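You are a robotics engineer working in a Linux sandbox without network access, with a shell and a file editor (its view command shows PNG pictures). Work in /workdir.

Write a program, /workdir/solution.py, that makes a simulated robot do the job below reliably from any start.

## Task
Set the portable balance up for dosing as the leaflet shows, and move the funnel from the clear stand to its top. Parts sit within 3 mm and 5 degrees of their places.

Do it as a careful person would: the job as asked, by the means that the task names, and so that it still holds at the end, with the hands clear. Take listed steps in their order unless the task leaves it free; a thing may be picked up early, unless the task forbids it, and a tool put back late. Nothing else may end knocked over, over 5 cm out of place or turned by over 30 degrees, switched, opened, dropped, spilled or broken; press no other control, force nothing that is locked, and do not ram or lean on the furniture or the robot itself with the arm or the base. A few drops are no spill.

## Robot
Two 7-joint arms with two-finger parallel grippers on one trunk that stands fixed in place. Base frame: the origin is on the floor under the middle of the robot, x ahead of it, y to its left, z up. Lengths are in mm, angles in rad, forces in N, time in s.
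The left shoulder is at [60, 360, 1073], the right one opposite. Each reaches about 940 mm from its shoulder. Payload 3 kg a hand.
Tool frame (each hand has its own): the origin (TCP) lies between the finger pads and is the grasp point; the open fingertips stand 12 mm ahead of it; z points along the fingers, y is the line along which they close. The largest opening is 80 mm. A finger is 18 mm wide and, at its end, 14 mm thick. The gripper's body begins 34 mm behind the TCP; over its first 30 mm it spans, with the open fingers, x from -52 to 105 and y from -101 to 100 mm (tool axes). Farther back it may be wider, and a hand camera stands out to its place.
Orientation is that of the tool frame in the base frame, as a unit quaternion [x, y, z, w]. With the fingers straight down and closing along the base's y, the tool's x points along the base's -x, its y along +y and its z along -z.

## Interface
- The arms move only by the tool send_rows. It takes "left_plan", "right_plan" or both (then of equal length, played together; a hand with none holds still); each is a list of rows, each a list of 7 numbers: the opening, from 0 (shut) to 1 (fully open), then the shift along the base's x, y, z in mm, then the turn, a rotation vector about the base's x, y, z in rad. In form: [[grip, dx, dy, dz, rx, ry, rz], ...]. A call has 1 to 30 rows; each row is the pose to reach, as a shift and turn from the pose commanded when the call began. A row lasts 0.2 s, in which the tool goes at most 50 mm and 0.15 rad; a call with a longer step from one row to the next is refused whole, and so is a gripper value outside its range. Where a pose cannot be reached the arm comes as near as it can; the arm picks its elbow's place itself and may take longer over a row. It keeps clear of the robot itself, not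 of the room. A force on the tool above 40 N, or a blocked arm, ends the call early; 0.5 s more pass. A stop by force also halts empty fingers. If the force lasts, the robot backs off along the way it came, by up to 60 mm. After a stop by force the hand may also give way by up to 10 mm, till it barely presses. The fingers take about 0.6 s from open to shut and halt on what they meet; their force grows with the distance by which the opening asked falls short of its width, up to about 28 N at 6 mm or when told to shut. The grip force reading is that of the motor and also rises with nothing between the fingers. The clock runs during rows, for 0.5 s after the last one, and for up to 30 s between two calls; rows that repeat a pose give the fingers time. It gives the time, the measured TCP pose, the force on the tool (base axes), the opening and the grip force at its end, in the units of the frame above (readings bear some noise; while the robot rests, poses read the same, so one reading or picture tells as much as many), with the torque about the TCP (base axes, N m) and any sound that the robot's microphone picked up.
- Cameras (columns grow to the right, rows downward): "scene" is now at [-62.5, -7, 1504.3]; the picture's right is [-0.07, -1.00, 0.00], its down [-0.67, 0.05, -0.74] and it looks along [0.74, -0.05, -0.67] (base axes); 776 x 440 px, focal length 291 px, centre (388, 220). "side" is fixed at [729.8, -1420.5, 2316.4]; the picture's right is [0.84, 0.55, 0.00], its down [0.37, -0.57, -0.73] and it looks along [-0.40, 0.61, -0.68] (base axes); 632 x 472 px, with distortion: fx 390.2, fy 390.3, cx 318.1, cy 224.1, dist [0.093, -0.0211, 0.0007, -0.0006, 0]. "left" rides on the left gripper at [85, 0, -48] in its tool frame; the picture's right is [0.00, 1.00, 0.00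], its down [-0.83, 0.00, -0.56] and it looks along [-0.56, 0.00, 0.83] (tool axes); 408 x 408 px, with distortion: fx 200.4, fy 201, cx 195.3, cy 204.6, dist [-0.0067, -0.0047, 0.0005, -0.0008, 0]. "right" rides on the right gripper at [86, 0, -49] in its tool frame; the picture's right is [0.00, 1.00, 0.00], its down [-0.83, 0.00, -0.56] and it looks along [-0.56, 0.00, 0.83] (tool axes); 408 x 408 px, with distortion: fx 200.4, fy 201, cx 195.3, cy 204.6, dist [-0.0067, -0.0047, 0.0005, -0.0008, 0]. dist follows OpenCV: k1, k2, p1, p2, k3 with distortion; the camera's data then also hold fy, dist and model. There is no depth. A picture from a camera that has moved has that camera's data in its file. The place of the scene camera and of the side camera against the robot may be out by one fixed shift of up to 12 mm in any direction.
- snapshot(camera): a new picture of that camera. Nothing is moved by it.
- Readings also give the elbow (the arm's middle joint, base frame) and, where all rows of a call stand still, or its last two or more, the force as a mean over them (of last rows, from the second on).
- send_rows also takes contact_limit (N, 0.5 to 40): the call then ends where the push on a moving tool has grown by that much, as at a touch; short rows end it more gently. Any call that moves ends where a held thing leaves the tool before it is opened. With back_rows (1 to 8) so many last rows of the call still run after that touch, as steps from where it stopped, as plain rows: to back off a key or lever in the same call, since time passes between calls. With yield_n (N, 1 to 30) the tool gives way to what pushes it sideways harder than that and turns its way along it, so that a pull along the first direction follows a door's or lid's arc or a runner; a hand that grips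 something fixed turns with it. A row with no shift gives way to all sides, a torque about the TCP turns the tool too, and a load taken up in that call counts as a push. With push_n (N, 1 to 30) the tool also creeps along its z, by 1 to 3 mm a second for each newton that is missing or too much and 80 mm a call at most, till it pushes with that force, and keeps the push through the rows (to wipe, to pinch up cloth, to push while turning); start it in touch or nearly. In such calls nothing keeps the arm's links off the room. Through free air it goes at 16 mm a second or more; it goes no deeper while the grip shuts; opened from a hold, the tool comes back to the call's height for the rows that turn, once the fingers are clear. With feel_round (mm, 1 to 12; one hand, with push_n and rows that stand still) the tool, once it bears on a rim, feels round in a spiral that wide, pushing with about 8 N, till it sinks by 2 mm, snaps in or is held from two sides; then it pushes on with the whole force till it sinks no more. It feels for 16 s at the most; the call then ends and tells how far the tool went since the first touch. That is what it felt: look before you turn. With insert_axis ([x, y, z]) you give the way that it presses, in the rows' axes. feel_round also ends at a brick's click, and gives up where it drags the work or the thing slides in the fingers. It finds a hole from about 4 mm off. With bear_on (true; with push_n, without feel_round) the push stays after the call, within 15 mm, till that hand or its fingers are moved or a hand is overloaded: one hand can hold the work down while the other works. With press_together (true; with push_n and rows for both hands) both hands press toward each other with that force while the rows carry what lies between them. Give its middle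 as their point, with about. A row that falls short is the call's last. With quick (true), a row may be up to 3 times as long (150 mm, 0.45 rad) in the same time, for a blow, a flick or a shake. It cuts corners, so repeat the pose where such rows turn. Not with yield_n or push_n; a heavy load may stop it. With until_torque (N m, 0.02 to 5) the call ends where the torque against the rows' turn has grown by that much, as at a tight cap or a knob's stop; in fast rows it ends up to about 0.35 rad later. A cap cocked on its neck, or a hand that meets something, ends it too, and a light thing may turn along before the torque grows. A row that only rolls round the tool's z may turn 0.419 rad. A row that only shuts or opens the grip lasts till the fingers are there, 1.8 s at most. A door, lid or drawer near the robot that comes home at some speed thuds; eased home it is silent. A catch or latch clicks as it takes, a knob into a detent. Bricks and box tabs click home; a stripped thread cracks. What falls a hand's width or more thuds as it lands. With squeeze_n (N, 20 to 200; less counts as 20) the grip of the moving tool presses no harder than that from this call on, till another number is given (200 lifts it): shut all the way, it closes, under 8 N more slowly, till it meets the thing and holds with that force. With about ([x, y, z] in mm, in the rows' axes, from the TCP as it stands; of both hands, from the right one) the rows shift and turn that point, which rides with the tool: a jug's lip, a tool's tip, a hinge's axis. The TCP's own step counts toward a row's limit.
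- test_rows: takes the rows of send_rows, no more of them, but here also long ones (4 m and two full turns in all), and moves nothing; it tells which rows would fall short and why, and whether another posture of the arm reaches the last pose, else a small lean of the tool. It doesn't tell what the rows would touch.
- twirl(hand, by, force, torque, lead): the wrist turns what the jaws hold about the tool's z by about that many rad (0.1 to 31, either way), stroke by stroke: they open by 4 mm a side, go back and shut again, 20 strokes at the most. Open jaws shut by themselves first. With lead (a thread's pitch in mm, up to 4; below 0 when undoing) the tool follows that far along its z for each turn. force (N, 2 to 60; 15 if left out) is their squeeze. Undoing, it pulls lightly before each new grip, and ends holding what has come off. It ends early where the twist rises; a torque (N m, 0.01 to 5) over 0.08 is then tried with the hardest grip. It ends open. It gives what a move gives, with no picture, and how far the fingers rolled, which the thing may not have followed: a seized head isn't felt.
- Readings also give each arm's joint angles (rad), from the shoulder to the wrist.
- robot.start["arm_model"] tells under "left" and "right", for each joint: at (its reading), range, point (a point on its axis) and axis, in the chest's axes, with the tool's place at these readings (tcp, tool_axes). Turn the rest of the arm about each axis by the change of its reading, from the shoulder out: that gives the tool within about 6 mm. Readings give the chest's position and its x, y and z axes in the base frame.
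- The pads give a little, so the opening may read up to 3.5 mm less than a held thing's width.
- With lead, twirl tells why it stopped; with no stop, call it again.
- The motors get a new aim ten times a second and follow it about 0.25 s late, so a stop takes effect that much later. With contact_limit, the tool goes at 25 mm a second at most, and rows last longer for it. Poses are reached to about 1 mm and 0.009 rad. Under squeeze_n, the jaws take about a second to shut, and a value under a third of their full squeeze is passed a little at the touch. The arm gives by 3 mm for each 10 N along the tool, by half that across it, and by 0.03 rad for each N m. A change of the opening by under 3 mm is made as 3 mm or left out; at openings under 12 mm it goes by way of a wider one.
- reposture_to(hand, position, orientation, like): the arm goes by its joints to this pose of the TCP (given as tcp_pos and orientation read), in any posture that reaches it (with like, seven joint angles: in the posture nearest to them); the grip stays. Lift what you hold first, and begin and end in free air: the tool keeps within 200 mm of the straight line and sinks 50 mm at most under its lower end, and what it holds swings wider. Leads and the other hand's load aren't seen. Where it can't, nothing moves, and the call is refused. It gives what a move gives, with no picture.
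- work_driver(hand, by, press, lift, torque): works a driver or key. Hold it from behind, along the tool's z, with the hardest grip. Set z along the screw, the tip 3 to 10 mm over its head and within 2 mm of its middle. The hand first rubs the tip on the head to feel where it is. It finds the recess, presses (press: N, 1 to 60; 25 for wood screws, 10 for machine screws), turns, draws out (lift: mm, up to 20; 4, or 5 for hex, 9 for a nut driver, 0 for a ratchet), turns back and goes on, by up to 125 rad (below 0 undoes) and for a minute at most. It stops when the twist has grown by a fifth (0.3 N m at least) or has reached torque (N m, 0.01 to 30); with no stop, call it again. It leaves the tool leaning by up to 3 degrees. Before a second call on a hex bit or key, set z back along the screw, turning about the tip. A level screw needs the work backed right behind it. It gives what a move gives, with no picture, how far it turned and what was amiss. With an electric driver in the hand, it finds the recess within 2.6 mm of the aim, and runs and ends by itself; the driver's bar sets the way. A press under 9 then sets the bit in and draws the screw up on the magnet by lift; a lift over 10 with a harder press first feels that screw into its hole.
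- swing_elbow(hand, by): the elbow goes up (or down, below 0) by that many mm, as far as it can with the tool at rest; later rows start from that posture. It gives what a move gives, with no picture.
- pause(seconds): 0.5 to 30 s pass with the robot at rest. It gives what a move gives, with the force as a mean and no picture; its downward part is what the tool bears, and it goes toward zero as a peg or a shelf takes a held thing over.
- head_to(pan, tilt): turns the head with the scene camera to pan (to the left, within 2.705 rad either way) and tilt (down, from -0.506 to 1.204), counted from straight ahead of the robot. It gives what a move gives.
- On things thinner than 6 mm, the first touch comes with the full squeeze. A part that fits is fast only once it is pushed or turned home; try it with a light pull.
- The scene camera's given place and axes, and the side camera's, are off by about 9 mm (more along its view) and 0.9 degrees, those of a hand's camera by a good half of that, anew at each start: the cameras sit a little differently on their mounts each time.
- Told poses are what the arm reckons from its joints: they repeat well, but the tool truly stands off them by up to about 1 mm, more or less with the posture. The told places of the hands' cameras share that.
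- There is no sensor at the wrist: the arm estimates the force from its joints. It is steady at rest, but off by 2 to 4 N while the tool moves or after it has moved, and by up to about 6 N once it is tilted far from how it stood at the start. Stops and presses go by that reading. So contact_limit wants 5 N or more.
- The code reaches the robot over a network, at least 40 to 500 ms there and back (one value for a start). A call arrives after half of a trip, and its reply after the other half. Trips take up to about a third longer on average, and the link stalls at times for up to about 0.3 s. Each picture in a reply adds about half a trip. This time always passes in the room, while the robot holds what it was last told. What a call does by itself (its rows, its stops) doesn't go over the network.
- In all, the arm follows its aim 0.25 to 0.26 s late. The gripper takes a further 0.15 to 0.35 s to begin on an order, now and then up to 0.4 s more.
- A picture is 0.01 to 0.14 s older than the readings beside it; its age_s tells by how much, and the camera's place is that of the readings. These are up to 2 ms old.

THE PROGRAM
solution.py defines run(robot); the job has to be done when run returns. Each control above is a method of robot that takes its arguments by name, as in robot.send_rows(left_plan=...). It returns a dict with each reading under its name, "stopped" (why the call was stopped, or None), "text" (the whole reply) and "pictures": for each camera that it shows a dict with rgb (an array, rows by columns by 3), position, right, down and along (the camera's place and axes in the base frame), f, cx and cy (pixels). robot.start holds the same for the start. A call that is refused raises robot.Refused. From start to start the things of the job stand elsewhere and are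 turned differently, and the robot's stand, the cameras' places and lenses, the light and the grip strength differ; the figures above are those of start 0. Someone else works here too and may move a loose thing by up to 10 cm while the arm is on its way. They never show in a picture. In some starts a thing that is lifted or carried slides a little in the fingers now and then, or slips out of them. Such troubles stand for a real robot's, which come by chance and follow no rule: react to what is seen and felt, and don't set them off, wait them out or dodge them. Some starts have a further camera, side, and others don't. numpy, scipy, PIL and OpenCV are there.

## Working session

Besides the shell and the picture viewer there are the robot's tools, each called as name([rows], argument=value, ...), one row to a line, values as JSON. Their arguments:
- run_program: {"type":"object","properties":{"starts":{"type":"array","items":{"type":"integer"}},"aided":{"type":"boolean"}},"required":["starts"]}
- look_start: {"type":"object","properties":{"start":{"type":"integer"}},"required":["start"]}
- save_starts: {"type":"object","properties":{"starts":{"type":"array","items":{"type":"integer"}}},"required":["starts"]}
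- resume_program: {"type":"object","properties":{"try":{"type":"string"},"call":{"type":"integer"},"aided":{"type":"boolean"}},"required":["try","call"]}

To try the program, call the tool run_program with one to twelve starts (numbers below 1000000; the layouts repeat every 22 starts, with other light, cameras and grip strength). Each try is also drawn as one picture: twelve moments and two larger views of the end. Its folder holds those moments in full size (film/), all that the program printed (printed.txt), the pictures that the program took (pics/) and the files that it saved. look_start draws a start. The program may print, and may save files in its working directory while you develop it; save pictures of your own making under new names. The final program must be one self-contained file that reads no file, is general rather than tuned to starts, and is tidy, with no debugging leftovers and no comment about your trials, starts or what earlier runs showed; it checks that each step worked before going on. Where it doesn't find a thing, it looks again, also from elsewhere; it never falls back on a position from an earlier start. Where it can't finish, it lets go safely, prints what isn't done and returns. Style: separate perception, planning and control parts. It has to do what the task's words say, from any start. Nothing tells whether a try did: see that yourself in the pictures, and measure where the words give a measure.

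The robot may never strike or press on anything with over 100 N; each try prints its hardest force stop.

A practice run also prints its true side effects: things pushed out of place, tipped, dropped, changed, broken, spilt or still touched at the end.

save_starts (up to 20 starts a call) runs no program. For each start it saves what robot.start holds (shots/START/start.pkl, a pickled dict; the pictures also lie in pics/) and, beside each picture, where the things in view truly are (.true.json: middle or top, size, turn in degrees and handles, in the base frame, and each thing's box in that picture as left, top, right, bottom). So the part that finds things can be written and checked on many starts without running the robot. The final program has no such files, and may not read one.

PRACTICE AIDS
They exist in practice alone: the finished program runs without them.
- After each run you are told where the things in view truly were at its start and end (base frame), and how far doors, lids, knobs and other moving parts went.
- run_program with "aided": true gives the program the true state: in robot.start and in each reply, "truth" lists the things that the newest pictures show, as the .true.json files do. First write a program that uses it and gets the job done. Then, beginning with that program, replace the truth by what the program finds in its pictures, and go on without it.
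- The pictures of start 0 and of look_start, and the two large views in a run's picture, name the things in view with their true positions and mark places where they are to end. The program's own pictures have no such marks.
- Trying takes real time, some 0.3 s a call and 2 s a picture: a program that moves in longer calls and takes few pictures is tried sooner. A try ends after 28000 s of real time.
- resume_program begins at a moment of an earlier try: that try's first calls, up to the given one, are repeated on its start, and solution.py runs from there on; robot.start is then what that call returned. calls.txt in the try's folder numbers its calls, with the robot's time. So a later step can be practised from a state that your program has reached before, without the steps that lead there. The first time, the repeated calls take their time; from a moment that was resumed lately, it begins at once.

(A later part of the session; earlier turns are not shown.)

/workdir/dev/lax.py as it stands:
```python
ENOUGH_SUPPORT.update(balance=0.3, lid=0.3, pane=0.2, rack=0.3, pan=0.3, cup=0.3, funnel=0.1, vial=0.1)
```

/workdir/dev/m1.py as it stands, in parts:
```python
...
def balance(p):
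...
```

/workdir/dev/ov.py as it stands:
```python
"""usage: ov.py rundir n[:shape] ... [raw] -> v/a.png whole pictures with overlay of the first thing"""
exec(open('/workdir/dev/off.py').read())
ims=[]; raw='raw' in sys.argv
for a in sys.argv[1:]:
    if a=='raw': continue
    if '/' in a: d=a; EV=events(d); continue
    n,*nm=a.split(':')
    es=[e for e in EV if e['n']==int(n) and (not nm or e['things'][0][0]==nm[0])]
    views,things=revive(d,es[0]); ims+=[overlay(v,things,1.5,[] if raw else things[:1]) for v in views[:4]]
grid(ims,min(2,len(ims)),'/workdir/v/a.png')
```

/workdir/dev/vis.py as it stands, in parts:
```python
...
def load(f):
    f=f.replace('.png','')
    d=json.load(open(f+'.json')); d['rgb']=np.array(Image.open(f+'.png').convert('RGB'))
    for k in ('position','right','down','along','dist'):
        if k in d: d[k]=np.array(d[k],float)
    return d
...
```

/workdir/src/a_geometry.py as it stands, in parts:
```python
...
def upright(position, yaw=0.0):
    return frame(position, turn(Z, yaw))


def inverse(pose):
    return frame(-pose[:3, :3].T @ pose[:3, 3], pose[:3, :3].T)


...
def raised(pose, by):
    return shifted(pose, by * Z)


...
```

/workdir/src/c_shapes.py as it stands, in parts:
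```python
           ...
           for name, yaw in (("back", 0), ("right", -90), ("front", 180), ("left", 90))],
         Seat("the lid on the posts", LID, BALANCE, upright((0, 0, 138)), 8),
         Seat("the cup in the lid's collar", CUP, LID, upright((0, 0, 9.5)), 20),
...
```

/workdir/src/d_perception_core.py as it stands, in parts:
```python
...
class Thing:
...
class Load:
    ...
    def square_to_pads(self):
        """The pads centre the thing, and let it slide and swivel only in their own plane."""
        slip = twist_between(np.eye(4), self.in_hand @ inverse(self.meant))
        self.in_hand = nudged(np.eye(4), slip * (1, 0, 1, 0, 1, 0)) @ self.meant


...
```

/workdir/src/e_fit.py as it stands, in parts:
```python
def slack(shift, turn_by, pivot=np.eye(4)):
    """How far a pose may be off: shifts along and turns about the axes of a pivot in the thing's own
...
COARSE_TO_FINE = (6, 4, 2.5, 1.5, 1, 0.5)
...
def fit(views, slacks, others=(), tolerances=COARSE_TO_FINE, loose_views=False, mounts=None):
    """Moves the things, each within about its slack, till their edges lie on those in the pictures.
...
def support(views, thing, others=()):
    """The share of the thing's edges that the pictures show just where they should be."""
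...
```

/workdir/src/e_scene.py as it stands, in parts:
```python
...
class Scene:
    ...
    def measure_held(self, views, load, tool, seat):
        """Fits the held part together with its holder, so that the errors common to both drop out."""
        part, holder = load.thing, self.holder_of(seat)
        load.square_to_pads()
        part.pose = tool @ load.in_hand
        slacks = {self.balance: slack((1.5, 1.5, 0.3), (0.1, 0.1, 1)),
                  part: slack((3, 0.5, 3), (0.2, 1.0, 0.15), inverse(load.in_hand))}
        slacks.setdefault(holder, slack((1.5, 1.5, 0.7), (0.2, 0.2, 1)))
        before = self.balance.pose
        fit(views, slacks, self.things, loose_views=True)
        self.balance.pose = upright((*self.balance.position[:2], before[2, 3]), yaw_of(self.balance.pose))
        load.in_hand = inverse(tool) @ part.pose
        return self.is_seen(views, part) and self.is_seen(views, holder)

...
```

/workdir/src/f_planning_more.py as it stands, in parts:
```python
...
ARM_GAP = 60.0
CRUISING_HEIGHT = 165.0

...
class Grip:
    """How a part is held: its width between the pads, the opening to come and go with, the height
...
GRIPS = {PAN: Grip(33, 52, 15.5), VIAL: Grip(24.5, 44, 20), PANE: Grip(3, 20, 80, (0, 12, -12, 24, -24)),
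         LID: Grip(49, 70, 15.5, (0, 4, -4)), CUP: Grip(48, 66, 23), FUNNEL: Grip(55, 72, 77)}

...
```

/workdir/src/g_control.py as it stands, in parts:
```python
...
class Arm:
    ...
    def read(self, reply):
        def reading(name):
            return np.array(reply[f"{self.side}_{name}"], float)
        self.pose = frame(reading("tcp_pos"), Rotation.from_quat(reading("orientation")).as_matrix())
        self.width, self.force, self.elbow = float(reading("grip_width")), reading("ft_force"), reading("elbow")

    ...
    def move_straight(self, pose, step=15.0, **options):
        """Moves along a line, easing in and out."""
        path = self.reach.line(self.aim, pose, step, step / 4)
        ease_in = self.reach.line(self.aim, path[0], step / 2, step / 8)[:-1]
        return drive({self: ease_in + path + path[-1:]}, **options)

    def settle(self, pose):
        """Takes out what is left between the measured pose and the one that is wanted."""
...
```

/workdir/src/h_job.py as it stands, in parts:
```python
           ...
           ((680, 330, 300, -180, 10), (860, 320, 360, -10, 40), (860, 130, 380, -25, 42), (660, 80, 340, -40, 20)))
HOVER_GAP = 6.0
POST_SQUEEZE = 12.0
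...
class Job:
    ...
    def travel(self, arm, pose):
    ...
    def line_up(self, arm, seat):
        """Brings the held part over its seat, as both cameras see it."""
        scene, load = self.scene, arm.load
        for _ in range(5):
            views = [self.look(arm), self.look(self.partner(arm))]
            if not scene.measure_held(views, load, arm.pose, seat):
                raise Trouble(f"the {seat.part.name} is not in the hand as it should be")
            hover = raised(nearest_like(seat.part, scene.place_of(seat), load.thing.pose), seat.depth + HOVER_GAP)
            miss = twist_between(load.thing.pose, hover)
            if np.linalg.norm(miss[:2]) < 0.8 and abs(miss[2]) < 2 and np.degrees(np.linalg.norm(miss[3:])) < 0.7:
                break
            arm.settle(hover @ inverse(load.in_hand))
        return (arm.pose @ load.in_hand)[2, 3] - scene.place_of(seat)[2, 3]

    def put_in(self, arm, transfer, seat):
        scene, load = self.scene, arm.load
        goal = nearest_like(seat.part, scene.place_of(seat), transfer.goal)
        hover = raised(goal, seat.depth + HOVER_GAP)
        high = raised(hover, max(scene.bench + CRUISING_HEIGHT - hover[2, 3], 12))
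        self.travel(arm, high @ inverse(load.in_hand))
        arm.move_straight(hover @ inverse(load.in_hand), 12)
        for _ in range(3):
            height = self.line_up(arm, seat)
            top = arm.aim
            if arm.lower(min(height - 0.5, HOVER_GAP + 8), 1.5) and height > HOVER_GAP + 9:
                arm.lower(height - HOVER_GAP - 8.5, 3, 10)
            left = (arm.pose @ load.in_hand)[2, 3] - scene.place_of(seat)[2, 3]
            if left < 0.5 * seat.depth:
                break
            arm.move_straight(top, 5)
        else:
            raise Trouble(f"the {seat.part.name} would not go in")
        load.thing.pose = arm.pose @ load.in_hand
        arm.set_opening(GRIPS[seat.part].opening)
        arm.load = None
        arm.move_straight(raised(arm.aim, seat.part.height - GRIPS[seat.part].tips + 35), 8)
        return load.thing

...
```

View /workdir/runs/017_start1/film.png

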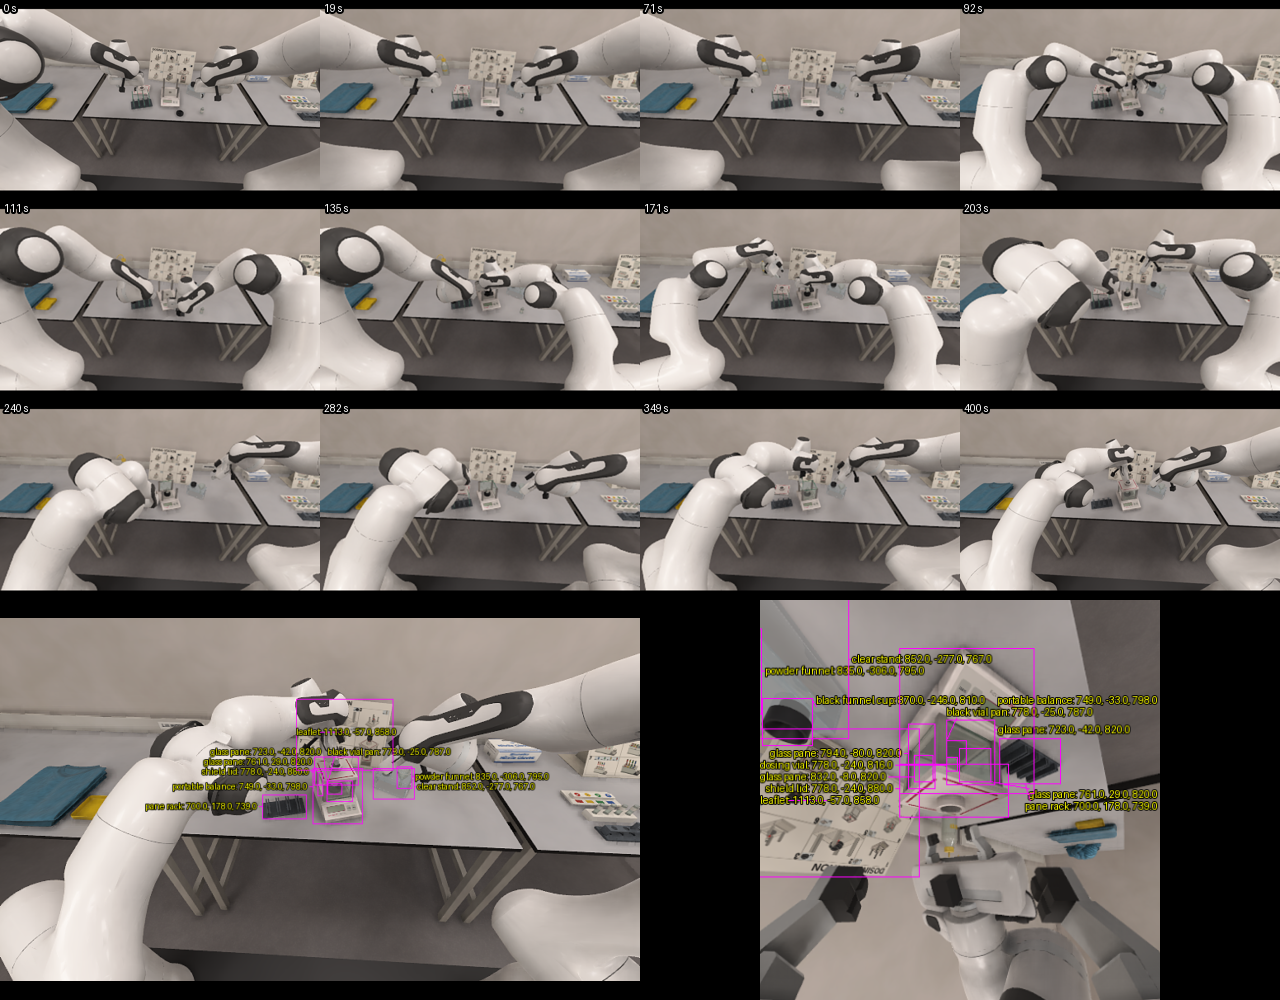

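```bash
cd /workdir && sed -n '/^10[1-8] /p' runs/017_start1/log.txt | cut -c1-190; sed -n '/^20[3-7] /p;/^21[5-7] /p' runs/017_start1/log.txt | cut -c1-190; python3 dev/ov.py runs/017_start1 108:pane
```

```text
101 is_seen rack True (698.9 178.3 725.8 y14.9 l0.0) 0.50 TRUE [700.0, 180.0, 739.0] err [-1.1 -1.7  0.8] yaw -75.0 tilt 0 [0.0s]
101 is_seen pane True (704.1 158.9 733.8 y14.8 l0.1) 0.68 TRUE [705.0, 160.0, 782.0] err [-0.9 -1.2  0.8] yaw 15.0 tilt 0 [0.0s]
102    rows l 3 [0. 0. 0.] g0  -> [690.9 155.2 829.1] f [-0.4 -0.1  1.1] w 2.5 t 198.1 q7 0.55
103    rows l 8 [ 0.  0. 30.] g0  -> [691.4 154.8 859.1] f [ 0.6  1.  -2.8] w 2.2 t 200.4 q7 0.54
104    rows l 9 [  0.    0.  126.8] g0  -> [690.5 154.8 984.5] f [-0.1  1.6 -2.6] w 2.2 t 202.8 q7 0.55
105    rows l 16 [ 136.7 -150.1    0.7] g0  -> [827.6   4.7 986.6] f [-1.2  0.8 -2.5] w 2.2 t 206.8 q7 -1.16
106    rows l 4 [  0.   0. -13.] g0  -> [827.6   4.4 973.1] f [-0.3  0.9 -1.9] w 2.2 t 208.2 q7 -1.17
108 is_seen pane True (831.3 -8.5 868.7 y-73.6 l0.2) 0.57 0.59 TRUE [831.0, -8.0, 917.0] err [ 0.2 -0.5  0.7] yaw -74.0 tilt 0 [0.0s]
108 is_seen balance True (777.5 -25.2 725.7 y16.3 l0.0) 0.71 0.71 TRUE [749.0, -33.0, 798.0] err [-0.3 -0.7  0.7] yaw -73.0 tilt 0 [0.0s]
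108 measure_held pane True off seat [-0.9 -0.7 97.3  0.2 -0.1  0. ] [0.2s]
203    rows l 3 [0. 0. 0.] g0  -> [876.9 202.6 756. ] f [-0.7  0.2 -1.5] w 48.1 t 377.9 q7 -0.52
204    rows l 8 [ 0.  0. 30.] g0  -> [876.7 201.9 785.6] f [-0.8  0.  -4.1] w 48.1 t 380.1 q7 -0.52
205    rows l 9 [  0.    0.  135.5] g0  -> [877.  202.3 920.9] f [-0.2  1.2 -3.1] w 48.1 t 382.6 q7 -0.48
206    rows l 14 [ -99.3 -226.    -0. ] g0  -> [777.  -23.6 920.7] f [-0.1  0.7 -3.1] w 48.1 t 386.1 q7 -1.43
207    rows l 4 [  0.   -0.  -13.1] g0  -> [777.4 -23.8 907.9] f [-0.6  0.4 -1.9] w 48.1 t 387.6 q7 -1.44
215    rows l 11 [  0.    0.  -13.3] g0 {'contact_limit': 7.0} -> [778.2 -22.1 895.8] f [-1.6  0.5  2. ] w 48.1 t 395.2 q7 -1.45
216    rows l 3 [0. 0. 0.] g70  -> [778.1 -22.  895.7] f [-0.6 -0.2 -1.5] w 70.1 t 397.1 q7 -1.45
217    rows l 9 [ 0.   0.  48.5] g70  -> [777.9 -22.2 942.7] f [-1.6  0.1 -3.3] w 70.1 t 399.6 q7 -1.41
```

View /workdir/v/a.png

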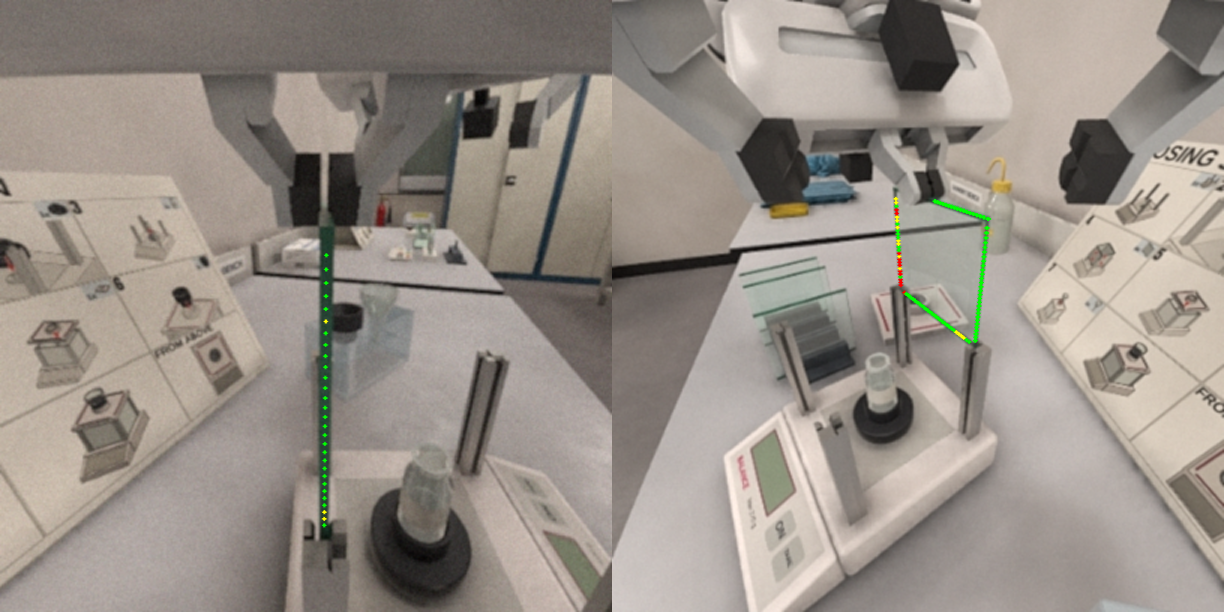

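```bash
cd /workdir && python3 - <<'EOF'
p='src/c_shapes.py'; s=open(p).read()
s=s.replace('upright((0, 0, 138)), 8)','upright((0, 0, 140)), 6)')
open(p,'w').write(s)
p='src/f_planning_more.py'; s=open(p).read()
s=s.replace("CUP: Grip(48, 66, 23)","CUP: Grip(48, 66, 25.5)").replace("CRUISING_HEIGHT = 165.0","CRUISING_HEIGHT = 172.0")
open(p,'w').write(s)
p='src/e_scene.py'; s=open(p).read()
s=s.replace('''        part.pose = tool @ load.in_hand
        slacks = {self.balance: slack((1.5, 1.5, 0.3), (0.1, 0.1, 1)),
                  part: slack((3, 0.5, 3), (0.2, 1.0, 0.15), inverse(load.in_hand))}
''','''        in_fingers = slack((3, 0.5, 3), (0.2, 1.0, 0.15), inverse(load.in_hand))
        trials = [Thing(part.shape, raised(tool @ load.in_hand, -slide)) for slide in (0, 6, 12, 18)]
        for trial in trials:
            fit(views, {trial: in_fingers}, self.things, COARSE_TO_FINE[1:-1])
        part.pose = max(trials, key=lambda trial: support(views, trial, self.things)).pose
        load.in_hand = inverse(tool) @ part.pose
        load.square_to_pads()
        part.pose = tool @ load.in_hand
        slacks = {self.balance: slack((1.5, 1.5, 0.3), (0.1, 0.1, 1)), part: in_fingers}
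''')
s=s.replace("fit(views, slacks, self.things, loose_views=True)\n        self.balance.pose","fit(views, slacks, self.things, COARSE_TO_FINE[1:], True)\n        self.balance.pose")
open(p,'w').write(s)
p='src/h_job.py'; s=open(p).read()
s=s.replace('''        hover = raised(goal, seat.depth + HOVER_GAP)
        high = raised(hover, max(scene.bench + CRUISING_HEIGHT - hover[2, 3], 12))
        self.travel(arm, high @ inverse(load.in_hand))
''','''        hover = raised(goal, seat.depth + ARRIVAL_GAP)
        high = raised(hover, max(scene.bench + CRUISING_HEIGHT - hover[2, 3], 0))
        self.travel(arm, high @ inverse(load.in_hand))
''')
s=s.replace("HOVER_GAP = 6.0","ARRIVAL_GAP, HOVER_GAP = 24.0, 5.0")
s=s.replace("            arm.settle(hover @ inverse(load.in_hand))\n","            arm.move_straight(hover @ inverse(load.in_hand), 5)\n            arm.settle(hover @ inverse(load.in_hand))\n")
open(p,'w').write(s)
EOF
dev/build.sh dev/lax.py dev/trace.py && echo ok
```

```text
ok
```

run_program(starts=[1,2,3], aided=true)

```text
start 1: the program ran to its end; ended at 210 s after 128 calls; force stops 23, the hardest at 45 N; side effects: dose pan is still touched; dose balance is still touched; picture: runs/018_start1/film.png
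truly, at the start (base frame, mm): black vial pan middle [615.0, -124.0, 738.0], turned -93.0 degrees; dosing vial middle [635.0, -288.0, 753.0], turned -89.0 degrees; glass pane middle [684.0, 237.0, 782.0], turned 15.0 degrees; glass pane middle [695.0, 199.0, 782.0], turned 15.0 degrees; glass pane middle [705.0, 160.0, 782.0], turned 15.0 degrees; glass pane middle [716.0, 122.0, 782.0], turned 15.0 degrees; shield lid middle [879.0, 203.0, 740.0], turned -91.0 degrees; black funnel cup middle [870.0, -246.0, 810.0], turned -120.0 degrees; powder funnel middle [835.0, -306.0, 795.0], turned -120.0 degrees; pane rack middle [700.0, 180.0, 739.0], turned -75.0 degrees; clear stand middle [852.0, -277.0, 767.0], turned -120.0 degrees; portable balance middle [780.0, -50.0, 798.0], turned -90.0 degrees
truly, at the end (base frame, mm): black vial pan middle [782.0, -25.0, 819.0], turned -69.0 degrees; dosing vial middle [635.0, -288.0, 753.0], turned -89.0 degrees; glass pane middle [684.0, 237.0, 782.0], turned 15.0 degrees; glass pane middle [695.0, 199.0, 782.0], turned 15.0 degrees; glass pane middle [705.0, 160.0, 782.0], turned 15.0 degrees; glass pane middle [716.0, 122.0, 782.0], turned 15.0 degrees; shield lid middle [879.0, 203.0, 740.0], turned -91.0 degrees; black funnel cup middle [870.0, -246.0, 810.0], turned -120.0 degrees; powder funnel middle [835.0, -306.0, 795.0], turned -120.0 degrees; portable balance middle [750.0, -32.0, 798.0], turned -75.0 degrees; pane rack middle [700.0, 180.0, 739.0], turned -75.0 degrees; clear stand middle [852.0, -277.0, 767.0], turned -120.0 degrees; leaflet middle [1113.0, -57.0, 858.0], turned -100.0 degrees
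Stopped: the pan would not go in

start 2: the program ran to its end; ended at 118 s after 54 calls; force stops 0; side effects: none; picture: runs/018_start2/film.png
truly, at the start (base frame, mm): black vial pan middle [733.0, -240.0, 738.0], turned -108.0 degrees; dosing vial middle [735.0, -334.0, 753.0], turned -81.0 degrees; glass pane middle [737.0, 205.0, 782.0], turned -14.0 degrees; glass pane middle [728.0, 167.0, 782.0], turned -14.0 degrees; glass pane middle [719.0, 128.0, 782.0], turned -14.0 degrees; glass pane middle [709.0, 89.0, 782.0], turned -14.0 degrees; shield lid middle [909.0, 225.0, 740.0], turned -84.0 degrees; black funnel cup middle [842.0, -305.0, 810.0], turned -71.0 degrees; powder funnel middle [865.0, -371.0, 795.0], turned -71.0 degrees; pane rack middle [723.0, 147.0, 739.0], turned -104.0 degrees; clear stand middle [854.0, -339.0, 767.0], turned -71.0 degrees; portable balance middle [780.0, -50.0, 798.0], turned -90.0 degrees
truly, at the end (base frame, mm): black vial pan middle [738.0, -239.0, 738.0], turned -105.0 degrees; dosing vial middle [735.0, -334.0, 753.0], turned -81.0 degrees; glass pane middle [737.0, 205.0, 782.0], turned -14.0 degrees; glass pane middle [728.0, 167.0, 782.0], turned -14.0 degrees; glass pane middle [719.0, 128.0, 782.0], turned -14.0 degrees; glass pane middle [709.0, 89.0, 782.0], turned -14.0 degrees; shield lid middle [909.0, 225.0, 740.0], turned -84.0 degrees; black funnel cup middle [842.0, -305.0, 810.0], turned -71.0 degrees; powder funnel middle [865.0, -371.0, 795.0], turned -71.0 degrees; pane rack middle [723.0, 147.0, 739.0], turned -104.0 degrees; clear stand middle [854.0, -339.0, 767.0], turned -71.0 degrees; portable balance middle [746.0, -38.0, 798.0], turned -74.0 degrees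; leaflet middle [1122.0, -65.0, 858.0], turned -89.0 degrees
Stopped: lifting the pan was stopped

start 3: the program ran to its end; ended at 491 s after 265 calls; force stops 0; side effects: dose lid is still touched; picture: runs/018_start3/film.png
truly, at the start (base frame, mm): black vial pan middle [716.0, -259.0, 738.0], turned -91.0 degrees; dosing vial middle [661.0, -342.0, 753.0], turned -124.0 degrees; glass pane middle [626.0, 237.0, 782.0], turned 5.0 degrees; glass pane middle [629.0, 197.0, 782.0], turned 5.0 degrees; glass pane middle [633.0, 157.0, 782.0], turned 5.0 degrees; glass pane middle [636.0, 117.0, 782.0], turned 5.0 degrees; shield lid middle [834.0, 223.0, 740.0], turned -53.0 degrees; black funnel cup middle [858.0, -306.0, 810.0], turned -122.0 degrees; powder funnel middle [821.0, -366.0, 795.0], turned -122.0 degrees; pane rack middle [631.0, 177.0, 739.0], turned -85.0 degrees; clear stand middle [839.0, -337.0, 767.0], turned -122.0 degrees; portable balance middle [780.0, -50.0, 798.0], turned -90.0 degrees
truly, at the end (base frame, mm): black vial pan middle [779.0, -25.0, 787.0], turned -75.0 degrees; dosing vial middle [780.0, -25.0, 816.0], turned -109.0 degrees; glass pane middle [762.0, 29.0, 820.0], turned 16.0 degrees; glass pane middle [724.0, -42.0, 820.0], turned -74.0 degrees; glass pane middle [794.0, -80.0, 820.0], turned 16.0 degrees; glass pane middle [834.0, -9.0, 820.0], turned -74.0 degrees; shield lid middle [834.0, 223.0, 913.0], turned -53.0 degrees; black funnel cup middle [858.0, -306.0, 810.0], turned -122.0 degrees; powder funnel middle [821.0, -366.0, 795.0], turned -122.0 degrees; pane rack middle [631.0, 177.0, 739.0], turned -85.0 degrees; portable balance middle [750.0, -34.0, 798.0], turned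 -74.0 degrees; clear stand middle [839.0, -337.0, 767.0], turned -122.0 degrees; wash bottle middle [1150.0, 429.0, 830.0], turned -86.0 degrees; leaflet middle [1095.0, -68.0, 858.0], turned -81.0 degrees
Stopped: no clear way for the left arm
```

```bash
cd /workdir && cat > dev/lg.sh <<'EOF'
#!/bin/sh
# usage: lg.sh rundir first last [grep -v pattern]
awk -v a=$2 -v b=$3 '$1>=a && $1<=b' /workdir/runs/$1/log.txt | sed 's/ \[[0-9.]*s\]//; s/ t [0-9.]* q7 [-0-9.]*//; s/{.contact_limit.: /{/; s/   */ /g; s/left joints allow[^|]*|//; s/right joints allow[^|]*|//; s/STOP stopped in row/STOP/; s/TRUE \[[^]]*\] //' | grep -v "${4:-NOTHING}" | cut -c1-${W:-170}
EOF
chmod +x dev/lg.sh; dev/lg.sh 018_start1 55 85 'TEXT\|is_seen bal'; echo; W=400 dev/lg.sh 018_start2 50 56
```

```text
55 rows r 2 [-0.3 -0.5 -0.2] g52 -> [ 638.6 -215.8 774.7] f [ 2.1 -0.7 0.8] w 52.1
56 rows r 8 [ 0. 0. -20.5] g52 {7.0} -> [ 638.4 -216.7 753.8] f [ 2.9 -0.3 1. ] w 52.1
57 is_seen pan True (638.8 -216.6 725.7 y0.0 l0.0) 0.55 err [-1.2 0.4 0.7] yaw -88.0 tilt 0
58 rows r 3 [0. 0. 0.] g0 -> [ 638.3 -216.6 753.7] f [ 2.9 -0.5 1. ] w 32.9
59 rows r 8 [ 0. 0. 30.] g0 -> [ 638.4 -217. 783.5] f [ 0.3 -1.2 -1.1] w 32.9
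60 rows r 10 [ 0. 0. 142.2] g0 -> [ 638.5 -216.8 926.3] f [ 1.6 -0.7 0.2] w 32.9
61 rows r 10 [138.6 191.7 -0.2] g0 -> [776.6 -24.6 925.6] f [ 1.3 -1.8 0.7] w 32.9
62 rows r 10 [ 0. -0. -89.] g0 -> [776.4 -25.3 837.6] f [ 3. -1. 2.6] w 32.9
64 is_seen pan True (776.3 -25.3 809.9 y16.2 l0.5) 0.84 0.51 err [-1.6 -0.3 0.9] yaw -72.0 tilt 0
64 measure_held pan True off seat [-0.3 -0.3 35.3 -0. 0.5 -0. ]
65 rows r 6 [ -0.3 0.3 -19.4] g0 -> [778. -23.8 837.2] f [ 0.2 -1.1 -1.4] w 32.9 STOP 6 (right hand): the force on the tool passed its limit at 40 N (the readings are fro
66 rows r 9 [ -1.6 -1.2 -19.9] g0 -> [778.8 -23.7 836.7] f [ 1.5 -0.6 -0.8] w 32.9 STOP 7 (right hand): the force on the tool passed its limit at 40 N (the readings are f
68 is_seen pan True (779.1 -24.4 809.0 y16.4 l1.1) 0.81 0.52 err [-2. -0.2 1. ] yaw -71.0 tilt 1
68 measure_held pan True off seat [ 2.6 -0.3 34.4 -1.1 0.1 0. ]
69 rows r 6 [ -2.4 -1. -19.4] g0 -> [777.2 -22.8 836.2] f [ 2.3 -1. 2.6] w 32.9 STOP 6 (right hand): the force on the tool passed its limit at 40 N (the readings are from
70 rows r 9 [ -0.8 -1.9 -18.9] g0 -> [779.3 -23.2 836.9] f [ 1.8 -0.3 -1.3] w 32.9 STOP 6 (right hand): the force on the tool passed its limit at 40 N (the readings are f
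72 is_seen pan True (779.4 -23.8 809.1 y16.2 l1.4) 0.82 0.54 err [-1.6 0.5 1.1] yaw -71.0 tilt 2
72 measure_held pan True off seat [ 3. 0.3 34.5 -1.4 0.1 -0. ]
73 rows r 6 [ -2.7 -1.8 -19.5] g0 -> [778.6 -23.1 836.6] f [ 0.2 -1.7 0.4] w 32.9 STOP 5 (right hand): the force on the tool passed its limit at 40 N (the readings are fr
74 rows r 9 [ -2. -1.9 -19.2] g0 -> [777.8 -22.4 836.3] f [-1.3 -1.8 2.6] w 32.9 STOP 6 (right hand): the force on the tool passed its limit at 40 N (the readings are fro
76 is_seen pan True (778.2 -23.1 808.6 y16.2 l1.5) 0.83 0.54 err [-1.8 0.2 0.6] yaw -72.0 tilt 2
76 measure_held pan True off seat [ 2. 1.4 34. -1.5 0.3 0. ]
77 rows r 6 [ -1.5 -2.7 -19. ] g0 -> [777.2 -21.3 836.2] f [2.1 1.4 3.2] w 32.9 STOP 5 (right hand): the force on the tool passed its limit at 40 N (the readings are from
78 rows r 9 [ -0.9 -3.8 -18.9] g0 -> [778.6 -23.3 836.7] f [-1.1 2. 4. ] w 32.9 STOP 6 (right hand): the force on the tool passed its limit at 40 N (the readings are from
80 is_seen pan True (778.5 -23.7 808.6 y16.1 l1.4) 0.84 0.55 err [-1.5 -0.4 0.6] yaw -72.0 tilt 2
80 measure_held pan True off seat [ 2.3 0.9 34. -1.4 0.1 0. ]
81 rows r 6 [ -1.8 -2.2 -19. ] g0 -> [777.3 -22.4 836.2] f [ 1.1 1. -1.2] w 32.9 STOP 4 (right hand): the force on the tool passed its limit at 40 N (the readings are fro
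82 rows r 9 [ -0.5 -3.1 -18.5] g0 -> [777.7 -23.5 836.8] f [ 2.1 -2.6 1.1] w 32.9 STOP 7 (right hand): the force on the tool passed its limit at 40 N (the readings are fr
83 rows r 11 [ 0. 0. -13.] g0 {7.0} -> [778.2 -23.2 836.6] f [ 2.4 -1.4 0.9] w 32.9 STOP 3 (right hand): the force on the tool changed by as much as was asked; the comman
84 rows r 2 [-0.5 -0.3 0.2] g0 -> [778.4 -23.1 836.8] f [ 2.3 -1.3 0.6] w 32.9

50 rows r 8 [ 0. 0. -20.5] g52 {7.0} -> [ 732.7 -241. 754. ] f [-0.6 -0.1 0.9] w 52.2
51 is_seen pan True (732.6 -240.9 726.2 y0.0 l0.0) 0.58 err [-0.4 -0.9 1.2] yaw -108.0 tilt 0
52 rows r 3 [0. 0. 0.] g0 -> [ 732.7 -241.1 754.1] f [-0.7 0.2 1.2] w 32.5
53 rows r 8 [ 0. 0. 30.] g0 -> [ 732.4 -241.6 784. ] f [-1.2 0.9 0.3] w 32.5
54 rows r 10 [ 0. 0. 142.] g0 -> [ 733. -241.2 922.7] f [-0.5 2.5 1.3] w 0.0 STOP 9 (right hand): the held thing left the tool; the commanded pose is now the measured one
54 TEXT  heard: thud | stopped in row 9 (right hand): the held thing left the tool; the commanded pose is now the measured one
54 TROUBLE lifting the pan was stopped
```

```bash
cd /workdir && grep 'choose_tr\|plan_view\|plan_bal' runs/018_start1/log.txt | cut -c1-200; grep '^6[0-2] ' runs/018_start1/log.txt | cut -c1-200; python3 dev/ov.py runs/018_start1 68:pan raw; tail -12 runs/018_start3/log.txt | cut -c1-200;  grep 'choose_tr\|plan_view\|plan_bal' runs/018_start3/log.txt | tail -2 | cut -c1-200
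```

```text
26 plan_balance_move (776.6 -23.5 725.6 y17.3 l0.0) 28 [0.9s]
42 choose_transfer the pan on the spindle right cost 0.2 grasp [-0.3  0.  28.2] pick [0. 5. 0.] spare 207 place [16.2  5.  -0. ] spare 30 [0.5s]
42 plan_view [610.7 114.2 924.3] [-40.   33.7   0. ] [0.3s]
49 choose_transfer the pan on the spindle right cost 0.4 grasp [-0.3  0.  28.2] pick [-30.   5.   0.] spare 210 place [16.2  5.  -0. ] spare 30 [0.4s]
49 plan_view [610.7 114.2 924.3] [-40.   33.7   0. ] [0.3s]
60    rows r 10 [  0.    0.  142.2] g0  -> [ 638.5 -216.8  926.3] f [ 1.6 -0.7  0.2] w 32.9 t 130.1 q7 0.96
61    rows r 10 [138.6 191.7  -0.2] g0  -> [776.6 -24.6 925.6] f [ 1.3 -1.8  0.7] w 32.9 t 132.9 q7 0.85
62    rows r 10 [  0.  -0. -89.] g0  -> [776.4 -25.3 837.6] f [ 3.  -1.   2.6] w 32.9 t 135.5 q7 0.86
255 is_seen lid True (834.0 221.5 727.0 y37.1 l0.0) 0.87 TRUE [834.0, 223.0, 740.0] err [-0.  -1.5  1.5] yaw -53.0 tilt 0 [0.0s]
256    rows l 11 [  -1.    -0.3 -133. ] g70  -> [833.8 221.2 780. ] f [-0.7  0.7 -0.3] w 70.1 t 475.6 q7 0.01
257 is_seen lid True (834.4 221.7 727.0 y37.1 l0.0) 0.66 TRUE [834.0, 223.0, 740.0] err [ 0.4 -1.3  1.5] yaw -53.0 tilt 0 [0.0s]
258    rows l 3 [-0.3  0.4 -0.1] g70  -> [833.2 221.1 780.2] f [-1.5  0.1 -1.2] w 70.1 t 477.6 q7 -0.00
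259    rows l 2 [ 0.3  0.5 -0.3] g70  -> [833.4 222.2 779.3] f [-0.7  1.  -0.1] w 70.1 t 478.9 q7 0.00
260    rows l 3 [ 0.1 -0.6  0.6] g70  -> [833.5 221.3 780.2] f [-1.2 -0.5 -0.4] w 70.1 t 480.4 q7 0.01
261    rows l 8 [  0.    0.  -23.5] g70 {'contact_limit': 7.0} -> [833.7 221.3 757.1] f [-1.   0.7  2. ] w 70.1 t 482.8 q7 0.02
262 is_seen lid True (834.2 221.9 727.0 y37.1 l0.0) 0.59 TRUE [834.0, 223.0, 740.0] err [ 0.2 -1.1  1.5] yaw -53.0 tilt 0 [0.0s]
263    rows l 3 [0. 0. 0.] g0  -> [833.7 221.3 757.1] f [-1.7  0.8  1.5] w 49.7 t 485.7 q7 0.02
264    rows l 8 [ 0.  0. 30.] g0  -> [833.4 220.9 786.4] f [-1.3  0.1 -1.6] w 49.7 t 488.1 q7 0.02
265    rows l 10 [  0.    0.  142.8] g0  -> [833.7 221.8 929.4] f [-0.7  0.4 -1.8] w 49.7 t 490.9 q7 0.04
265 TROUBLE no clear way for the left arm
252 choose_transfer the lid on the posts left cost 0.4 grasp [-0.5 -0.8 29.4] pick [ 7.1 15.   0. ] spare 55 place [-14.2  15.   -0. ] spare 42 [0.4s]
252 plan_view [ 611.7 -166.8 1012.7] [40.  33.7 -0. ] [0.3s]
```

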